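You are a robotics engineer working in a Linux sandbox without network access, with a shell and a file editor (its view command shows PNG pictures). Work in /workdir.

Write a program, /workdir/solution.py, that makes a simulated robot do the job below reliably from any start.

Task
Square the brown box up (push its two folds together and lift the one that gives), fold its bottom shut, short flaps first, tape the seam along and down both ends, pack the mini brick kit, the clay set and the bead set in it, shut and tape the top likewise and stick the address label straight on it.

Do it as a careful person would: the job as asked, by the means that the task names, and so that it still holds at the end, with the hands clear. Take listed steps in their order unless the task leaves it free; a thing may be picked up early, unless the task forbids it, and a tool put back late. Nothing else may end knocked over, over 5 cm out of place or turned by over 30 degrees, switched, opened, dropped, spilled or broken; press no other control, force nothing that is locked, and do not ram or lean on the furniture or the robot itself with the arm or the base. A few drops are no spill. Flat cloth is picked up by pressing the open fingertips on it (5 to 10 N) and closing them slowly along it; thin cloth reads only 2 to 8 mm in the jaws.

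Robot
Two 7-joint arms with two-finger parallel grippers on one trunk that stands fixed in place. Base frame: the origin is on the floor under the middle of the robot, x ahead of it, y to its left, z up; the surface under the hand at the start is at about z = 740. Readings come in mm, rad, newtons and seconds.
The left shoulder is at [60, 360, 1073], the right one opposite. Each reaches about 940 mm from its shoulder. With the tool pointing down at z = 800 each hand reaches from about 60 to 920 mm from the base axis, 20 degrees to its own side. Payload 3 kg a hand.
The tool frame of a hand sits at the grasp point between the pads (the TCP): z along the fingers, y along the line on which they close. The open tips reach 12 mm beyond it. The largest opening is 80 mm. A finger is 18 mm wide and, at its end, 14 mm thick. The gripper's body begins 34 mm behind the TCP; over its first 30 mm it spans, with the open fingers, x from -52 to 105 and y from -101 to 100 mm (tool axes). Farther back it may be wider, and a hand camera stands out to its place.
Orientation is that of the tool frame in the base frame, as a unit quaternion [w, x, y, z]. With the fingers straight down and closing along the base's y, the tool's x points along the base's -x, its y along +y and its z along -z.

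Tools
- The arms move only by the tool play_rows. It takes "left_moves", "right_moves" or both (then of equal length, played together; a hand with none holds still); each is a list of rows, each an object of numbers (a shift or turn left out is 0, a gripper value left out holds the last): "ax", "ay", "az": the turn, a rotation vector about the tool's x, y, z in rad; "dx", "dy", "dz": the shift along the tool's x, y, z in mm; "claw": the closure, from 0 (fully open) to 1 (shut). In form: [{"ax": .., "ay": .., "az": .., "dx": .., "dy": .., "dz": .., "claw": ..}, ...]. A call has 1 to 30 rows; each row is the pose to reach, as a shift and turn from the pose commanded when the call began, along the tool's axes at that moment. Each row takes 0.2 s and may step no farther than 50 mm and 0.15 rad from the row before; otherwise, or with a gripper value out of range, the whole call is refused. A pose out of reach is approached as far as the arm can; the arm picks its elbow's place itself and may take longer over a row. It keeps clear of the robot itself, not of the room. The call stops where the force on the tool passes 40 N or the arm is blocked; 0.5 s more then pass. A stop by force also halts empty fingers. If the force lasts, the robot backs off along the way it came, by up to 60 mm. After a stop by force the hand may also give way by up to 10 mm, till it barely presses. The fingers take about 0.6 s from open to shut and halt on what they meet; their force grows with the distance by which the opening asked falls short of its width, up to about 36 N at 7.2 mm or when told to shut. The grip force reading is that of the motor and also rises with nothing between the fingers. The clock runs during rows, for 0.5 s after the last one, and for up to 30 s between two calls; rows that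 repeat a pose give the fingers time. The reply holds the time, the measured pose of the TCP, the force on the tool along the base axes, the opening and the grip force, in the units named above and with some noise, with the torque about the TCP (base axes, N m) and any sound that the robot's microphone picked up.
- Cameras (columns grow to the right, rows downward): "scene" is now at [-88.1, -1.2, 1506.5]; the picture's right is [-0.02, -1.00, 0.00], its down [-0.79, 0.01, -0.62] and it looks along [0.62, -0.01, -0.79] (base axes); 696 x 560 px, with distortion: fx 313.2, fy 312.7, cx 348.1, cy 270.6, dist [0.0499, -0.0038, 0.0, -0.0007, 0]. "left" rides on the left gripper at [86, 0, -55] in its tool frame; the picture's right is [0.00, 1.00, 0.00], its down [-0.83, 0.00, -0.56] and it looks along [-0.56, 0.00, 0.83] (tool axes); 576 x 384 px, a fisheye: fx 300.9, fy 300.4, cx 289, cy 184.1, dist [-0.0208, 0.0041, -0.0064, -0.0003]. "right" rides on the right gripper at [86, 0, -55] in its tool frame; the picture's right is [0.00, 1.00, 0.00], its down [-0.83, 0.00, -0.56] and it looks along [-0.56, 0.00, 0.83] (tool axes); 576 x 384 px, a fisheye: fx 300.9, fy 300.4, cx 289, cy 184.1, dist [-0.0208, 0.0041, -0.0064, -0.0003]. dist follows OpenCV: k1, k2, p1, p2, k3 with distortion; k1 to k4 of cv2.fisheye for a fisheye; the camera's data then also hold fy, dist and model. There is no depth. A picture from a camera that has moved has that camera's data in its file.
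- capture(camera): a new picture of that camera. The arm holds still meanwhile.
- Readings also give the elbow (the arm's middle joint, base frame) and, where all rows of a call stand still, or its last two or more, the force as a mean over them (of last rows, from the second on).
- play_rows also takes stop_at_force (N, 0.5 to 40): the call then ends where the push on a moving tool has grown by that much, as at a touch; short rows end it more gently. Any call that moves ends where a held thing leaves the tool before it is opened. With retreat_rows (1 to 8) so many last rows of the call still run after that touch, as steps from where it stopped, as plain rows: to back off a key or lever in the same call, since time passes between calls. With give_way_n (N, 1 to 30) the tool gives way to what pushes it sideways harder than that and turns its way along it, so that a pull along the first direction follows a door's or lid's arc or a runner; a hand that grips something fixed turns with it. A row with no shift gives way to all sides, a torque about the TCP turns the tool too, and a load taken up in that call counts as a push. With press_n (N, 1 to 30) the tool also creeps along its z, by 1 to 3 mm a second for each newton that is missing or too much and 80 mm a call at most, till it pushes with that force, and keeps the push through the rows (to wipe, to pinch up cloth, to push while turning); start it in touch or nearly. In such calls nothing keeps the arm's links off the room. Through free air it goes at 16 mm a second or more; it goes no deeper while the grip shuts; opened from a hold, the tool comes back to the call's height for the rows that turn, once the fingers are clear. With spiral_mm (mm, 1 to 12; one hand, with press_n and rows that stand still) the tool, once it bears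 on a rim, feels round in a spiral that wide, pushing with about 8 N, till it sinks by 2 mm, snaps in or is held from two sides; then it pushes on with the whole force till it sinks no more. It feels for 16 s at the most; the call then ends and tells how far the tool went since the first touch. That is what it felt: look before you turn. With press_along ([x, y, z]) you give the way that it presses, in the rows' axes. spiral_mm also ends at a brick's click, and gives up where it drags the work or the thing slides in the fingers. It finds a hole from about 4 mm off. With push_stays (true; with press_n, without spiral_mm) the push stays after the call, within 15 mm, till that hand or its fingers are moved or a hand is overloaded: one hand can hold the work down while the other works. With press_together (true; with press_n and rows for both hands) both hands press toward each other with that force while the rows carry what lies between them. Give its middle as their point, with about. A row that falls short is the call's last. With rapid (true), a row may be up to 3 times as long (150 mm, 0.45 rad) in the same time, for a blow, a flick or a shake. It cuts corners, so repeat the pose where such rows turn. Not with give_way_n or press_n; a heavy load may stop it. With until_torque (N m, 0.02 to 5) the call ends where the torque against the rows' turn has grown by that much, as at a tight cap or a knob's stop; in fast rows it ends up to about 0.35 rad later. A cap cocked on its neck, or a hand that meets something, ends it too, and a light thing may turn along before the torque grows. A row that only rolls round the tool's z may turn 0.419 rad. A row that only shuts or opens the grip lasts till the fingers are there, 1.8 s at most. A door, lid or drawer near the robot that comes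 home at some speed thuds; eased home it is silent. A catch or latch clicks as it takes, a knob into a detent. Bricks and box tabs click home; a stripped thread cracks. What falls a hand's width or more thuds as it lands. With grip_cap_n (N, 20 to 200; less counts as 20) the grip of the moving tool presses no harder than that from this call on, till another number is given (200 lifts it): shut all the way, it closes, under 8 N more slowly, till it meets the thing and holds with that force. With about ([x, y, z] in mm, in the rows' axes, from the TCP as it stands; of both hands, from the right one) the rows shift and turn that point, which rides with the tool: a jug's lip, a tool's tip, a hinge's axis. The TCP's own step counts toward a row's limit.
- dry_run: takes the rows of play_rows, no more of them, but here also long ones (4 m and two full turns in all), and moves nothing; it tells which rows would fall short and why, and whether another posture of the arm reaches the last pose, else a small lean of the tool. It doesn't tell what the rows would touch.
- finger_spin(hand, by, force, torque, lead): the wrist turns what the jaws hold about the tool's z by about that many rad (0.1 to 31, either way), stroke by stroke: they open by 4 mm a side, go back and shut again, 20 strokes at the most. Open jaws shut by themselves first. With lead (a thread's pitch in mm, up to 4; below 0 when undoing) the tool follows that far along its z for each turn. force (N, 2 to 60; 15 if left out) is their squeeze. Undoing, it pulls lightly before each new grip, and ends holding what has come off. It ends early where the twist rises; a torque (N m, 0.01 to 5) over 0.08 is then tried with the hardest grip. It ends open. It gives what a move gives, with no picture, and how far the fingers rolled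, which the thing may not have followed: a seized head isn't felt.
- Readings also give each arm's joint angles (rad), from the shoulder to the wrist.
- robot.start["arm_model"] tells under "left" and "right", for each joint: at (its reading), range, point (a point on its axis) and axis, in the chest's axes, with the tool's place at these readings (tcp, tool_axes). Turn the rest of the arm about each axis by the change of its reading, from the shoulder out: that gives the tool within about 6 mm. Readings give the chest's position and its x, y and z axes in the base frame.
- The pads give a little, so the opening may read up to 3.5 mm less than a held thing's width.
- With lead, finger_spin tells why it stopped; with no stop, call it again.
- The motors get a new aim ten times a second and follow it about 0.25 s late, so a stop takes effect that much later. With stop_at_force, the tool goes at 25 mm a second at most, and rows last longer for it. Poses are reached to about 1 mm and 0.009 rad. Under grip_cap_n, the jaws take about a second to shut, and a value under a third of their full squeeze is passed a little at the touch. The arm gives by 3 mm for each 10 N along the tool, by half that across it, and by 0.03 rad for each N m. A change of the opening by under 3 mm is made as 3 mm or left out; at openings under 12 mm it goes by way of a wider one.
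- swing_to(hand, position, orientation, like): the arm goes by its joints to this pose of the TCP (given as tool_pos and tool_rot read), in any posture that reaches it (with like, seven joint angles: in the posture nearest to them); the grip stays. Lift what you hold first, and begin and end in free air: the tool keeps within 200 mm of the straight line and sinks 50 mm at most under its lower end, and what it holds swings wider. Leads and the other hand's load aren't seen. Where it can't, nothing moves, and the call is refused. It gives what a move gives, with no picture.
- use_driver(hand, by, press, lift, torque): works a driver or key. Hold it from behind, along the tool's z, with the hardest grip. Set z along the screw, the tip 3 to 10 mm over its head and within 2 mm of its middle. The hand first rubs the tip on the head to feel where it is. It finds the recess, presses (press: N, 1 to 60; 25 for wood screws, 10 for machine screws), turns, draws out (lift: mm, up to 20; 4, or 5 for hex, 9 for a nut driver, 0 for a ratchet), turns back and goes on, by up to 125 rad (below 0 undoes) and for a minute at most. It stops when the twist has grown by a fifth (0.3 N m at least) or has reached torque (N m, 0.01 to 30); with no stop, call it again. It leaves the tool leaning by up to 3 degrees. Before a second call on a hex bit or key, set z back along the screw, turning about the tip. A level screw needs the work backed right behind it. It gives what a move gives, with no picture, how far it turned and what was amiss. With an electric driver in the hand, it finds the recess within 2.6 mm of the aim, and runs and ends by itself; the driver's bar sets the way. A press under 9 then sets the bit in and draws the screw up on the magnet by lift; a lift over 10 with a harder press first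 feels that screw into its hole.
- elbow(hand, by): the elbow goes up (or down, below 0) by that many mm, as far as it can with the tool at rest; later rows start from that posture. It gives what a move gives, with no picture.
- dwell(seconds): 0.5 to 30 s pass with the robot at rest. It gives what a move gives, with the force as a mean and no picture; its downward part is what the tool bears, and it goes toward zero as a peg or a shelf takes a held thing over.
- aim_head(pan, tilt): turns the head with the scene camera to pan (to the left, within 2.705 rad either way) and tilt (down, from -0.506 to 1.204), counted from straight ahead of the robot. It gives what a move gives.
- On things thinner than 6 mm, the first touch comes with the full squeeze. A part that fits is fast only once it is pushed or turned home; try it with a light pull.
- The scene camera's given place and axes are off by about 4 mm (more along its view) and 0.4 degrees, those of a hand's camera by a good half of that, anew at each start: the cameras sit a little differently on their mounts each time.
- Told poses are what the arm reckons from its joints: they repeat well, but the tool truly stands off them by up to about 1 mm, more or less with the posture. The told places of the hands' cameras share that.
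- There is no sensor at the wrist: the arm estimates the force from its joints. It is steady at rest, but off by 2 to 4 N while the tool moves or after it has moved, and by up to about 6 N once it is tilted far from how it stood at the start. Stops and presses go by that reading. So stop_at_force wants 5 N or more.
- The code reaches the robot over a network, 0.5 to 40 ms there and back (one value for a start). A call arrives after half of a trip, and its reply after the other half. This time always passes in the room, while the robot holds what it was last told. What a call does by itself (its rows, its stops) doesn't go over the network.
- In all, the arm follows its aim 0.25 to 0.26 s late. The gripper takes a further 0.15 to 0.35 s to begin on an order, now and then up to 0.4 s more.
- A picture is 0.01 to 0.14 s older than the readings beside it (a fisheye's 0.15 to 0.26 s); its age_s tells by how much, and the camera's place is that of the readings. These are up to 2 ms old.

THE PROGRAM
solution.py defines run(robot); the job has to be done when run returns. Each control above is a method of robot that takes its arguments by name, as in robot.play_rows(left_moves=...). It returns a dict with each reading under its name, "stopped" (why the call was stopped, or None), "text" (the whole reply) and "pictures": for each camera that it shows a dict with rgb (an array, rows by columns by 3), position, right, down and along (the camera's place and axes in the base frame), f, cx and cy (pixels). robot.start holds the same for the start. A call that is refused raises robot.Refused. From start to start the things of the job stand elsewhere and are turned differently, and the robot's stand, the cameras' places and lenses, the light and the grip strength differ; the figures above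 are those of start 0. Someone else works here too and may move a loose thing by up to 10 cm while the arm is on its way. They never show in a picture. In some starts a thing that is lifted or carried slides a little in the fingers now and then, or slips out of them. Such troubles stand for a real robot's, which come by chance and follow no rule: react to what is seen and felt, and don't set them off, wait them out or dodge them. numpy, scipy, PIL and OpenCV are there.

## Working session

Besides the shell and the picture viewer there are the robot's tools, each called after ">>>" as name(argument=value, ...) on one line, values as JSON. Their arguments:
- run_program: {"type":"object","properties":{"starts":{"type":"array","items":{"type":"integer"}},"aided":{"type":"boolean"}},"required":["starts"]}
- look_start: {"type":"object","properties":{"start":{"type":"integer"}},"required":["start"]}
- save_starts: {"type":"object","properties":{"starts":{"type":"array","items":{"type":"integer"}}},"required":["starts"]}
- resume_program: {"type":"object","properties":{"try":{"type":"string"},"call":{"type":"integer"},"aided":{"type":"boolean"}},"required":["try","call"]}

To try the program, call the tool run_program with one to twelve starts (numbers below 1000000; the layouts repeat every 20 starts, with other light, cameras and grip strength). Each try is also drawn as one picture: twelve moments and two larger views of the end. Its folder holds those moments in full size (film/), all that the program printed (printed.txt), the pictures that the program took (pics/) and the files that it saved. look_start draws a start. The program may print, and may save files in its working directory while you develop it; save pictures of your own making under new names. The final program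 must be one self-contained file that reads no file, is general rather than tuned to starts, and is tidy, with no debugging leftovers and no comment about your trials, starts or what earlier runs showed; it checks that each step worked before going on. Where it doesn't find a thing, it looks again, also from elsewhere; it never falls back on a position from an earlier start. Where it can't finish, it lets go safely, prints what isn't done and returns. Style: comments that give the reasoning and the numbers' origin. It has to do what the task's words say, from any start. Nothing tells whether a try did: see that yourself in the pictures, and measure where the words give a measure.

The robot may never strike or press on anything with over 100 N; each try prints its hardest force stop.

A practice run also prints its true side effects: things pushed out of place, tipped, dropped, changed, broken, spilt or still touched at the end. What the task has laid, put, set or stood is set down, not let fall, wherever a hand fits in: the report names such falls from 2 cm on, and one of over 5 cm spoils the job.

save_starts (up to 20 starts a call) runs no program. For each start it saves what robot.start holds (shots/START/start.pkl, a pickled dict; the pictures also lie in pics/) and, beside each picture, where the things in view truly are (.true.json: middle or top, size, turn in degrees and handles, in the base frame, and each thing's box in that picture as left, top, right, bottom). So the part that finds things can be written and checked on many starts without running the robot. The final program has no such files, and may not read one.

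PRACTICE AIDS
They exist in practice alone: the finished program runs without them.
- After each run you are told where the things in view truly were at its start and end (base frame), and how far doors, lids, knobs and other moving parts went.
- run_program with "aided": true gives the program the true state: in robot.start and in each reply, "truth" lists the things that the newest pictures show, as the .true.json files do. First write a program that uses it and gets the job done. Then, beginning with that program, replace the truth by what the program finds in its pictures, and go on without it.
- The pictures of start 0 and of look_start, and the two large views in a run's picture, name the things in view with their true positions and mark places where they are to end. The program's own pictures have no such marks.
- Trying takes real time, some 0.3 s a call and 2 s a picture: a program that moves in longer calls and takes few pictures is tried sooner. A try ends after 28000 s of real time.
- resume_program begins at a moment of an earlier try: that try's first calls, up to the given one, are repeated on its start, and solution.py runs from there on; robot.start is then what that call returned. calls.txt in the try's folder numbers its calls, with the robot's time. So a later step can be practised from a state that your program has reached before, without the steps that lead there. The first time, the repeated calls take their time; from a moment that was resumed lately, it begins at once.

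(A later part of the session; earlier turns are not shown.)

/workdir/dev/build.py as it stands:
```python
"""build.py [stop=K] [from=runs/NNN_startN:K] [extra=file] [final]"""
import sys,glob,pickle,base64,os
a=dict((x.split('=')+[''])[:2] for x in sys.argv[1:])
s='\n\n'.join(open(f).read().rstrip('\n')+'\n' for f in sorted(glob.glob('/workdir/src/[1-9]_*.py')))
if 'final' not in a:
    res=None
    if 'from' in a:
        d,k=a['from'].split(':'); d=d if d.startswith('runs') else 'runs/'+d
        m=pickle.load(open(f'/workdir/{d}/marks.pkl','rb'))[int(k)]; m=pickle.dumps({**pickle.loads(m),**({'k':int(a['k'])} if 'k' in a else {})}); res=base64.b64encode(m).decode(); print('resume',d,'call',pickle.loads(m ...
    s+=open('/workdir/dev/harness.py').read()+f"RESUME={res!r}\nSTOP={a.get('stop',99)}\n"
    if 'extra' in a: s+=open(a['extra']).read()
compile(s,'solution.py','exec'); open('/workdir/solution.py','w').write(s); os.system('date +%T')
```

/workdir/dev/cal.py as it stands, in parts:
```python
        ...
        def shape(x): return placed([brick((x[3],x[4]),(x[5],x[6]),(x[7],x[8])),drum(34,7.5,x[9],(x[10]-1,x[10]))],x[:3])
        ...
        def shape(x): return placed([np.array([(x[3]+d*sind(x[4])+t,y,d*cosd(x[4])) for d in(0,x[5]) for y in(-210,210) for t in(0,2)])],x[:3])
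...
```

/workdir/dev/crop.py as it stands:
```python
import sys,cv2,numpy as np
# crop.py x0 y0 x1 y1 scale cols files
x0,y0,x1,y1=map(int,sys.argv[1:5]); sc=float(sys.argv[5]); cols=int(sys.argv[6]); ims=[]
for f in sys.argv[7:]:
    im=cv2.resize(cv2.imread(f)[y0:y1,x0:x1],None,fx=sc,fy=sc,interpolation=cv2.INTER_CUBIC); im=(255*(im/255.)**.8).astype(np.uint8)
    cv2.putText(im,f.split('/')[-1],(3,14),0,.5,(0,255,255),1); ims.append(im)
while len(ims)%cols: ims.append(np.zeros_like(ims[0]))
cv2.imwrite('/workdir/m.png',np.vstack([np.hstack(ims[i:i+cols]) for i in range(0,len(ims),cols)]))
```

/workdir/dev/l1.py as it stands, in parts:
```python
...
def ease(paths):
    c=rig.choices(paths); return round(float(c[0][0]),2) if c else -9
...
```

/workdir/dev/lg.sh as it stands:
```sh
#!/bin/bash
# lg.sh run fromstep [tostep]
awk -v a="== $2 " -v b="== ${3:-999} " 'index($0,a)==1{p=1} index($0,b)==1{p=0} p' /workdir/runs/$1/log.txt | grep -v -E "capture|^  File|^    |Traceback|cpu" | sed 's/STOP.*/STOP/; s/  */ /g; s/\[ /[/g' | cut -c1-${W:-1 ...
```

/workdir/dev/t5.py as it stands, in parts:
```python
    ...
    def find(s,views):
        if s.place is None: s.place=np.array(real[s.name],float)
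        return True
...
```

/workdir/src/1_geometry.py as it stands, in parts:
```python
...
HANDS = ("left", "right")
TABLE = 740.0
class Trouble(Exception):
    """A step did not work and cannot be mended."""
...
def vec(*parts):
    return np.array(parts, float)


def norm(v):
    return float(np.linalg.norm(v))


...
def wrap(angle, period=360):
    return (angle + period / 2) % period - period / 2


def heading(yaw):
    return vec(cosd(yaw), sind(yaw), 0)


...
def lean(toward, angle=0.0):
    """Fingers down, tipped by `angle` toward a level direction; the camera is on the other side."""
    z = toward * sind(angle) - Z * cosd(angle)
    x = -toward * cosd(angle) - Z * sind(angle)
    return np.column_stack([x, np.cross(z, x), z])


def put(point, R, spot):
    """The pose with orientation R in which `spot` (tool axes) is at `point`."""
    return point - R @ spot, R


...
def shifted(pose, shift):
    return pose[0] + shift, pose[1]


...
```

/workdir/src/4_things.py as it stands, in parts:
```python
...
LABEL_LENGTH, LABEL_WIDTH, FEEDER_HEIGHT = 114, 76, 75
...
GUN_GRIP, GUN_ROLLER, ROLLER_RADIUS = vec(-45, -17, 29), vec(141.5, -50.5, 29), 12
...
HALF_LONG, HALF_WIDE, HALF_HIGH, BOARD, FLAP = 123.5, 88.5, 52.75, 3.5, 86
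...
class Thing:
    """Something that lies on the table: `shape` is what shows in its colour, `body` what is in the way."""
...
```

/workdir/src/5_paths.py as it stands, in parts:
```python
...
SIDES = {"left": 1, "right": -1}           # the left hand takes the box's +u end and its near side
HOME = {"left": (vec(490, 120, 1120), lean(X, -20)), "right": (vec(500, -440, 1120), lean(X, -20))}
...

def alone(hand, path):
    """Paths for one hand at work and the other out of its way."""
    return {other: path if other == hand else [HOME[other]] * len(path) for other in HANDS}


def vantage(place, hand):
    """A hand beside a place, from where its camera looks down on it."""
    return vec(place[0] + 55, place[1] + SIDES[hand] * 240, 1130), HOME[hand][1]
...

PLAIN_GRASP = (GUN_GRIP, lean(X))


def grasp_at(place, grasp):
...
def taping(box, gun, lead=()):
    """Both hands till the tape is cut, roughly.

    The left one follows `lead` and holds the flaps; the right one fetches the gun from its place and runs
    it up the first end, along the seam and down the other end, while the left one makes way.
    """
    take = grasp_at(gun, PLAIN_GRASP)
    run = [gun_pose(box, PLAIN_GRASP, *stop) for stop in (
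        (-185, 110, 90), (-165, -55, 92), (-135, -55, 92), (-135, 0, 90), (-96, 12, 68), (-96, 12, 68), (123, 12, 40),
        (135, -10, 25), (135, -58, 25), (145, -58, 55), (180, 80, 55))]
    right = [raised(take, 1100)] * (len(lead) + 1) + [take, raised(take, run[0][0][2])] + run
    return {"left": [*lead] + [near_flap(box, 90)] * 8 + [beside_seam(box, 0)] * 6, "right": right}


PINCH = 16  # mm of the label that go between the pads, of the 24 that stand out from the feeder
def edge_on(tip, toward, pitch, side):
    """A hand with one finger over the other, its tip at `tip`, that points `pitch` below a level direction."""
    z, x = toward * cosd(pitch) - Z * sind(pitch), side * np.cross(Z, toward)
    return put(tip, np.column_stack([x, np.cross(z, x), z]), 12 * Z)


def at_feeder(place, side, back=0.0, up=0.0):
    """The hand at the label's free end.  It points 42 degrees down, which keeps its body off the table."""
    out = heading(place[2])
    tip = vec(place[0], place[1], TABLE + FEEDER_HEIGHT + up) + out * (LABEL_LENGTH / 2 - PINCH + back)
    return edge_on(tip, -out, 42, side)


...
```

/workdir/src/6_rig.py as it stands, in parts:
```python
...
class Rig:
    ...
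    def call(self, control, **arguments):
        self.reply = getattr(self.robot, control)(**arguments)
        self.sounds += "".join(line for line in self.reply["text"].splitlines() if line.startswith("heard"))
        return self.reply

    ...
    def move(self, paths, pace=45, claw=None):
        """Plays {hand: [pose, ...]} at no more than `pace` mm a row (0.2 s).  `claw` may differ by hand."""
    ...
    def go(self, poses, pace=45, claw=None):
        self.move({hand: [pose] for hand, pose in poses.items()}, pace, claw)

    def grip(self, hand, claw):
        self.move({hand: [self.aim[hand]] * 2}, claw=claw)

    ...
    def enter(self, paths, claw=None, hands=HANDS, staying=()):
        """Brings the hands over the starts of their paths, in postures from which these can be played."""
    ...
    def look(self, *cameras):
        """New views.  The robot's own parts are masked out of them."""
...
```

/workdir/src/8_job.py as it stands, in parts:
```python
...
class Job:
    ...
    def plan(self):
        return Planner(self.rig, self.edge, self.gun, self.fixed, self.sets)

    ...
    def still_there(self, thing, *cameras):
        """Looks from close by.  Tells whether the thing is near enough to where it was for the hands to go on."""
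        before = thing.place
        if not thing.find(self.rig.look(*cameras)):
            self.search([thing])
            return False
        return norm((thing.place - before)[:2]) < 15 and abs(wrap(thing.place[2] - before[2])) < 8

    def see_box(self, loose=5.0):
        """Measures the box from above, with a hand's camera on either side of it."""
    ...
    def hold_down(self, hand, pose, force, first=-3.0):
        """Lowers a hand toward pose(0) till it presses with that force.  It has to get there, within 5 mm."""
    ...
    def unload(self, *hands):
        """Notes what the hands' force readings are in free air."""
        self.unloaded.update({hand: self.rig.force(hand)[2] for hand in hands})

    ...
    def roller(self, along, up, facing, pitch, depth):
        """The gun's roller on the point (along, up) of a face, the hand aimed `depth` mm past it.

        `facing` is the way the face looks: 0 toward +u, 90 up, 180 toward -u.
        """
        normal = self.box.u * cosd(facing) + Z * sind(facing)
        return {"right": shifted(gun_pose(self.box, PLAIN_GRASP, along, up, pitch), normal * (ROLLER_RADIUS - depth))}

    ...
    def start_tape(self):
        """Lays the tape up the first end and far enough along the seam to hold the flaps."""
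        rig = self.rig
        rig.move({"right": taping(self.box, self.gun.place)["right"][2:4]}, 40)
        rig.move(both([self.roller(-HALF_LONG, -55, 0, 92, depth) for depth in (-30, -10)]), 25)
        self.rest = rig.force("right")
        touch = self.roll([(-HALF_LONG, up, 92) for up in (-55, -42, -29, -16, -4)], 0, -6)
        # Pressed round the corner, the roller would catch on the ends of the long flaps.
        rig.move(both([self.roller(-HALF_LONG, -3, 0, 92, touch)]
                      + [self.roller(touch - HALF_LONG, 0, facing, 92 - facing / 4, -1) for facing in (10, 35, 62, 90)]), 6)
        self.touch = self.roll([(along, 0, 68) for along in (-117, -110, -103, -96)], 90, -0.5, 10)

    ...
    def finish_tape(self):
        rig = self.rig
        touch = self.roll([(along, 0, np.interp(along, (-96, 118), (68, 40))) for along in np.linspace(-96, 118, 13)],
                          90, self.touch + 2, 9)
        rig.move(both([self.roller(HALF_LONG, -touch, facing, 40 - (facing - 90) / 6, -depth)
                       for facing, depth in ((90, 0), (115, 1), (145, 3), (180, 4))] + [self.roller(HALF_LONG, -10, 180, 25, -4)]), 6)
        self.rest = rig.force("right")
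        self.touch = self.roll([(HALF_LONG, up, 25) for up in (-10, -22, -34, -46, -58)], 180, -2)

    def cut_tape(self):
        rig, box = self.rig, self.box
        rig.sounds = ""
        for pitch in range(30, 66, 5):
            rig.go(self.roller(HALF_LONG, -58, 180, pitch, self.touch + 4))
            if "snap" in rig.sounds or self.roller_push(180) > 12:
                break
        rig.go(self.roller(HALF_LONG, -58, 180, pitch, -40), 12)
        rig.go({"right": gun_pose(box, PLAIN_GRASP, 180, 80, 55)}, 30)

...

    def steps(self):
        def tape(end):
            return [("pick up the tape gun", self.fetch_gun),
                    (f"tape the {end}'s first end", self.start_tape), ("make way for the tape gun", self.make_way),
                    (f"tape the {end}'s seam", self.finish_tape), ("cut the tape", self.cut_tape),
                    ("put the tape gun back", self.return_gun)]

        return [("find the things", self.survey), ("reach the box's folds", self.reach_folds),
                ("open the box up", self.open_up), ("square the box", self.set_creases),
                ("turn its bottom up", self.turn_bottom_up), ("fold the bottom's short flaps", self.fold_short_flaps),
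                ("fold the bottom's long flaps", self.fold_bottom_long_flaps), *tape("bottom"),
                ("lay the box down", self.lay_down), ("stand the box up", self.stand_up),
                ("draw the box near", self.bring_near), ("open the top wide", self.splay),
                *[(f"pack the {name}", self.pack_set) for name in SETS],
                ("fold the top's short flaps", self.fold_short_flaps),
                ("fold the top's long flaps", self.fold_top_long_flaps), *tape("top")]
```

```bash
cd /workdir; python - <<'E'
p='src/5_paths.py'; s=open(p).read()
s=s.replace('''def alone(hand, path):
    """Paths for one hand at work and the other out of its way."""
    return {other: path if other == hand else [HOME[other]] * len(path) for other in HANDS}
''','''def alone(hand, path):
    """Paths for one hand at work and the other 300 mm or more to its side."""
    other = HANDS[1 - HANDS.index(hand)]
    outward = SIDES[other] * Y
    crowding = max((p - HOME[other][0]) @ outward for p, _ in path) + 300
    return {hand: path, other: [shifted(HOME[other], outward * max(crowding, 0))] * len(path)}
''')
s=s.replace("(-185, 110, 90), (-165, -55, 92), (-135, -55, 92)","(-185, 110, 90), (-165, -LEG, 92), (-135, -LEG, 92)")
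s=s.replace("(135, -10, 25), (135, -58, 25), (145, -58, 55)","(135, -10, 25), (135, -LEG, 25), (145, -LEG, 55)")
s=s.replace('''PLAIN_GRASP = (GUN_GRIP, lean(X))
''','''PLAIN_GRASP = (GUN_GRIP, lean(X))
LEG = 49  # the tape goes this far down each end: nearly half-way, where the other side's tape ends
''')
i=s.index("def at_feeder"); 
s=s[:i]+'''def peeling(place, side):
    """The hand's way to the label's free end, and off the feeder with it.

    It points 42 degrees down, which keeps its body off the table.  The fingertips come in from behind, rise as
    the label's end tips into the pads' plane (there they shut), and peel it up and toward its far end.
    """
    out = heading(place[2])
    tip = vec(place[0], place[1], TABLE + FEEDER_HEIGHT) + out * (LABEL_LENGTH / 2 - PINCH)
    return [edge_on(tip + out * back + Z * up, -out, 42, side) for back, up in (
        (40, 60), (40, 0), (0, 0), (-5, 14), (-10, 30), (-17, 48), (-25, 72), (-28, 120), (-28, 215))]


def label_middle(box):
    """The leaflet shows the label along the seam, in the middle of one flap."""
    return box.top - box.v * 43


def laying(box, hand, side):
    """The label hangs from the fingers till its far end touches, and is laid back from there.

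    After the eighth pose the fingers open and slip off its end.  At 55 degrees the gripper's body just
    passes the box's end.
    """
    back = SIDES[hand] * box.u
    return [edge_on(label_middle(box) + back * along + Z * up, -back, 55, side) for along, up in (
        (-20, 140), (-20, 100), (-18, 90), (-6, 82), (6, 70), (16, 56), (24, 42), (30, 27),
        (38, 23), (48, 22), (65, 24), (75, 60))]


def on_label(box, end, along, height):
    """Upright fingers, side by side across the label."""
    return put(label_middle(box) + box.u * along + Z * height, lean(end * box.u), 12 * Z)
'''
open(p,'w').write(s)
p='src/8_job.py'; s=open(p).read()
s=s.replace("self.roller(-HALF_LONG, -55, 0, 92, depth)","self.roller(-HALF_LONG, -LEG, 0, 92, depth)")
s=s.replace("for up in (-55, -42, -29, -16, -4)]","for up in np.linspace(-LEG, -4, 5)]")
s=s.replace("for up in (-10, -22, -34, -46, -58)]","for up in np.linspace(-10, -LEG, 5)]")
s=s.replace("self.roller(HALF_LONG, -58,","self.roller(HALF_LONG, -LEG,")
s=s.replace('''    def steps(self):
''','''    # ------------------------------------------------------------------------------ the label
    def peel_label(self):
        """Takes the label off its feeder.  Gives the hand that holds it and the way round that hand is."""
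        rig = self.rig
        self.see_box()
        for _ in range(5):
            hand, side = max(itertools.product(HANDS, (1, -1)), key=lambda grip: (grip[0] == "left") * 0.01 + min(
                self.plan.ease(alone(grip[0], peeling(self.label.place, grip[1]))), 0.1))
            way = peeling(self.label.place, side)
            rig.enter(alone(hand, way), 0.6)
            rig.go({hand: way[0]})
            if not self.still_there(self.label, hand):
                continue
            way = peeling(self.label.place, side)
            rig.move({hand: way[:4]}, 12)
            rig.grip(hand, 1)
            rig.move({hand: way[4:7]}, 8)
            rig.move({hand: way[7:]}, 25)
            return hand, side
        raise Trouble("the label could not be taken off its feeder")

    def stick_label(self):
        rig = self.rig
        hand, side = self.peel_label()
        way = laying(self.box, hand, side)
        rig.enter(alone(hand, way))
        rig.move({hand: way[:2]}, 30)
        rig.move({hand: way[2:8]}, 6)
        rig.call("dwell", seconds=1)
        rig.grip(hand, 0.9)
        rig.move({hand: way[8:]}, 5)

    def smooth_label(self):
        """Presses the label's three thirds on, then strokes it from end to end, the rims and the middle."""
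        rig, box = self.rig, self.box

        def way(hand, end):
            return alone(hand, [on_label(box, end, along, height) for along, height in ((0, 40), (-45, 0), (45, 0))])

        hand, end = max(itertools.product(HANDS, (1, -1)), key=lambda grip: self.plan.ease(way(*grip)))
        rig.enter(way(hand, end), 0.55)
        for along in (0, -38, 38):
            rig.move({hand: [on_label(box, end, along, height) for height in (25, 6)]}, 25)
            self.unload(hand)
            depth = self.hold_down(hand, lambda depth: on_label(box, end, along, -depth), 10)
            rig.go({hand: on_label(box, end, along, 25)}, 15)
        for claw, way in ((0.55, (45, -45)), (0.95, (-45, 45))):
            rig.go({hand: on_label(box, end, way[0], 8)}, 15, claw)
            rig.move({hand: [on_label(box, end, along, 1 - depth) for along in way]}, 8)
            rig.go({hand: on_label(box, end, way[1], 25)}, 8)

    def check_label(self):
        self.see_box()
        box = self.box
        stuck = Thing("address label", "white", [self.label.shape[0] + Z * (2 * HALF_HIGH - FEEDER_HEIGHT)])
        stuck.place = goal = vec(*label_middle(box)[:2], box.place[2])
        if not stuck.find(self.rig.look("scene", *HANDS)) or norm((stuck.place - goal)[:2]) > 25:
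            raise Trouble("the label is not seen in its place on the box")
        if abs(wrap(stuck.place[2] - goal[2], 180)) > 5:
            raise Trouble("the label is not straight")

    def steps(self):
''')
s=s.replace('''self.fold_top_long_flaps), *tape("top")]''','''self.fold_top_long_flaps), *tape("top"),
                ("stick the label on", self.stick_label), ("smooth the label down", self.smooth_label),
                ("check the label", self.check_label)]''')
open(p,'w').write(s)
E
python dev/build.py from=037_start7:28
```

```text
22:57:22
resume runs/037_start7 call 480
```

>>> resume_program(try="runs/037_start7", call=480, aided=true)

```text
start 7: the program ran to its end; ended at 706 s after 58 calls; force stops 0; side effects: none; picture: runs/040_start7/film.png
truly, at the start (base frame, mm): brown box middle [470.0, -155.0, 742.0], turned -90.0 degrees; mini brick kit middle [314.0, 197.0, 760.0], turned 87.0 degrees; brown box inside top [425.0, -155.0, 828.0], turned -90.0 degrees; clay set middle [426.0, 196.0, 760.0], turned -67.0 degrees; bead set middle [692.0, -53.0, 757.0], turned 8.0 degrees; address label middle [570.0, 120.0, 815.0], turned -90.0 degrees; label feeder middle [596.0, 120.0, 777.0], turned -90.0 degrees; brown box back top flap middle [564.0, -325.0, 752.0], turned to 0.0 degrees (shut 90.0, open 0.0); brown box front top flap middle [564.0, -155.0, 742.0], turned to 0.0 degrees (shut 90.0, open 0.0); brown box left top flap middle [560.0, -120.0, 749.0], turned to 0.0 degrees (shut 90.0, open 0.0); brown box back wall middle [470.0, -325.0, 752.0], turned to 178.0 degrees (shut 90.0, open 0.0); brown box left wall middle [470.0, -120.0, 749.0], turned to 2.0 degrees (shut 90.0, open 0.0); brown box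 back bottom flap middle [376.0, -325.0, 752.0], turned to 0.0 degrees (shut 90.0, open 0.0); brown box front bottom flap middle [376.0, -155.0, 742.0], turned to 0.0 degrees (shut 90.0, open 0.0); brown box left bottom flap middle [380.0, -120.0, 749.0], turned to 0.0 degrees (shut 90.0, open 0.0); box leaflet middle [869.0, -260.0, 873.0], turned -90.0 degrees
truly, at the end (base frame, mm): brown box middle [507.0, -221.0, 792.0], turned -114.0 degrees; address label middle [386.0, -175.0, 845.0], turned 157.0 degrees; brown box left top flap middle [459.0, -115.0, 839.0], turned to 89.9 degrees (shut 90.0, open 0.0); brown box right top flap middle [396.0, -259.0, 839.0], turned to 89.9 degrees (shut 90.0, open 0.0); brown box left wall middle [476.0, -75.0, 792.0], turned to 89.6 degrees (shut 90.0, open 0.0); brown box front top flap middle [468.0, -204.0, 843.0], turned to 90.2 degrees (shut 90.0, open 0.0); brown box back top flap middle [387.0, -170.0, 843.0], turned to 90.2 degrees (shut 90.0, open 0.0); brown box right wall middle [379.0, -299.0, 792.0], turned to 89.6 degrees (shut 90.0, open 0.0); label feeder middle [596.0, 120.0, 777.0], turned -90.0 degrees; red tape gun middle [482.0, -593.0, 769.0], turned 10.0 degrees; brown box back wall middle [348.0, -153.0, 792.0], turned to 90.4 degrees (shut 90.0, open 0.0)
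truly, parts that move: brown box back top flap turns from 90 (shut) to 0 (open) degrees: 0 at the start, 0 to 90.3 on the way, 90.2 at the end; brown box front top flap turns from 90 (shut) to 0 (open) degrees: 0 at the start, 0 to 90.2 on the way, 90.2 at the end; brown box left top flap turns from 90 (shut) to 0 (open) degrees: 0 at the start, 0 to 90 on the way, 89.9 at the end; brown box back wall turns from 90 (shut) to 0 (open) degrees: 178 at the start, 90.4 to 178 on the way, 90.4 at the end; brown box left wall turns from 90 (shut) to 0 (open) degrees: 2 at the start, 2 to 89.6 on the way, 89.6 at the end; brown box back bottom flap turns from 90 (shut) to 0 (open) degrees: 0 at the start, 0 to 90 on the way, 90 at the end; brown box front bottom flap turns from 90 (shut) to 0 (open) degrees: 0 at the start, 0 to 90 on the way, 90 at the end; brown box left bottom flap turns from 90 (shut) to 0 (open) degrees: 0 at the start, 0 to 0 on the way, 0 at the end
reached 31 at 705s
```

```bash
cd /workdir; W=150 dev/lg.sh 040_start7 28 | grep -v refit; P=runs/040_start7/pics; ls $P/*.png | tr '\n' ' '; python dev/crop.py 0 0 576 384 1 2 $(ls $P/*left.png | tail -4)
```

```text
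== 28 stick the label on (call 480, 623s)
 #481 625s rise L[376 -157 1130] F[0 1 0] w80 T[-0.2 0.2 -0.4] R[437 -617 1131] F[0 -2 0] w64 box[509 -221 792] y-112 w90 b90,90,90,90 t90,90,90,90 
 #482 628s enter L[484 50 1130] F[-1 -1 2] w80 R[483 -429 1130] F[-1 -2 0] w80 
 #486 631s enter R[500 -440 1130] F[0 -2 -2] w32 
 #487 634s swing swing_to L[478 120 1130] F[2 0 1] w80 T[-0.1 0.4 -0.1] ql[0.8 -0.5 -0.2 2.6 -1.1 0.5 -0.1] 
 #488 636s enter L[478 120 1130] F[1 0 2] w32 R[500 -440 1130] F[-1 -2 0] w32 
 #489 638s peel_label L[478 120 883] F[0 0 0] w32 
 find address label: [571.8 118.1 179.8] (0.0s) err [1.8 -1.9 -0.2]
 #491 641s peel_label L[525 118 837] F[-4 -2 0] w32 
 #492 642s grip L[528 118 840] F[1 0 6] w0 
 #493 645s peel_label L[547 119 895] F[-1 0 0] w0 T[-0.3 -0. -0.4] 
 #494 646s peel_label L[550 118 1037] F[-2 1 0] w0 
 #495 648s rise L[550 118 1130] F[0 1 1] w0 R[500 -440 1130] F[-1 -1 0] w32 
 #496 649s enter R[500 -483 1131] F[-1 0 0] w32 
 #497 653s swing swing_to L[382 -184 1130] F[-2 -1 2] w0 ql[-0.4 1. 1.7 2. -0.7 0.9 -2.1] 
 #498 655s stick_label L[381 -184 955] F[0 -1 0] w0 
 #499 659s stick_label L[400 -137 882] F[-2 -1 3] w0 box[509 -219 792] y-112 w90 b90,90,90,90 t90,90,90,90 
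 #500 660s stick_label dwell 
 #501 662s grip L[400 -137 882] F[-1 0 4] w9 
 #502 666s stick_label L[418 -95 915] F[0 -2 1] w9 box[509 -218 792] y-112 w90 b90,90,90,90 t90,90,90,90 
== 29 smooth the label down (call 502, 666s)
 #503 668s rise L[417 -96 1130] F[1 0 2] w9 R[500 -484 1130] F[0 -2 -1] w32 
 #504 671s enter L[386 -171 1130] F[0 -2 1] w36 R[500 -513 1130] F[-1 0 0] w36 
 #505 674s smooth_label L[387 -172 863] F[0 -2 0] w36 
 #506 674s hold_down L[386 -171 861] F[-2 1 2] w36 
 #507 675s hold_down L[387 -171 858] F[1 0 1] w36 
 #508 676s hold_down L[387 -171 857] F[0 0 2] w36 
 #509 676s hold_down L[387 -171 857] F[0 2 7] w36 
 #510 677s hold_down L[387 -171 857] F[-1 3 10] w36 
 #511 678s smooth_label L[386 -172 883] F[0 0 2] w36 
 #512 679s smooth_label L[372 -207 863] F[0 -1 1] w36 
 #513 680s hold_down L[372 -207 860] F[2 0 0] w36 
 #514 681s hold_down L[372 -207 858] F[0 -1 2] w36 
 #515 681s hold_down L[372 -207 857] F[0 0 5] w36 
 #516 682s hold_down L[372 -207 857] F[0 2 8] w36 
 #517 683s hold_down L[372 -207 857] F[-1 2 10] w37 box[509 -219 792] y-112 w90 b90,90,90,90 t90,90,90,90 
 #518 684s smooth_label L[372 -207 883] F[0 0 0] w36 
 #519 685s smooth_label L[400 -136 863] F[0 -1 2] w36 
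 #520 686s hold_down L[401 -136 860] F[-1 -1 2] w36 
 #521 687s hold_down L[401 -136 858] F[-1 -2 2] w36 
 #522 687s hold_down L[402 -136 857] F[0 0 6] w36 box[509 -218 792] y-112 w90 b90,90,90,90 t90,90,90,90 
 #523 688s hold_down L[402 -136 857] F[-1 2 12] w37 box[509 -219 792] y-112 w90 b90,90,90,90 t90,90,90,90 
 #524 689s smooth_label L[401 -136 882] F[-2 -2 1] w36 
 #525 690s smooth_label L[404 -130 865] F[0 -2 3] w36 
 #526 693s smooth_label L[371 -213 857] F[2 1 8] w36 T[0.3 0.4 -0.1] box[487 -285 792] y-106 w90 b90,90,90,90 t90,90,90,90 
 #527 694s smooth_label L[370 -213 882] F[0 -2 1] w36 
 #528 695s smooth_label L[370 -213 866] F[-1 -2 1] w5 
 #529 699s smooth_label L[403 -132 857] F[-2 -6 7] w5 box[507 -221 792] y-114 w90 b90,90,90,90 t90,90,90,90 
 #530 700s smooth_label L[404 -130 883] F[-1 -1 0] w5 
== 30 check the label (call 530, 700s)
 #531 702s rise L[404 -130 1129] F[-2 0 1] w5 R[500 -513 1129] F[0 -1 -1] w36 
 #532 705s enter L[481 53 1130] F[-2 -2 2] w80 R[481 -427 1130] F[0 -2 -1] w80 
 find address label: [383.5 -174.6 66.3] (0.0s) err [-2.5 0.4 -0.7]
== end (call 538, 705s)
runs/040_start7/pics/540_scene.png runs/040_start7/pics/541_left.png runs/040_start7/pics/542_right.png runs/040_start7/pics/547_left.png runs/040_start7/pics/592_scene.png runs/040_start7/pics/593_left.png runs/040_start7/pics/594_right.png runs/040_start7/pics/595_scene.png runs/040_start7/pics/596_left.png runs/040_start7/pics/597_right.png 
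```

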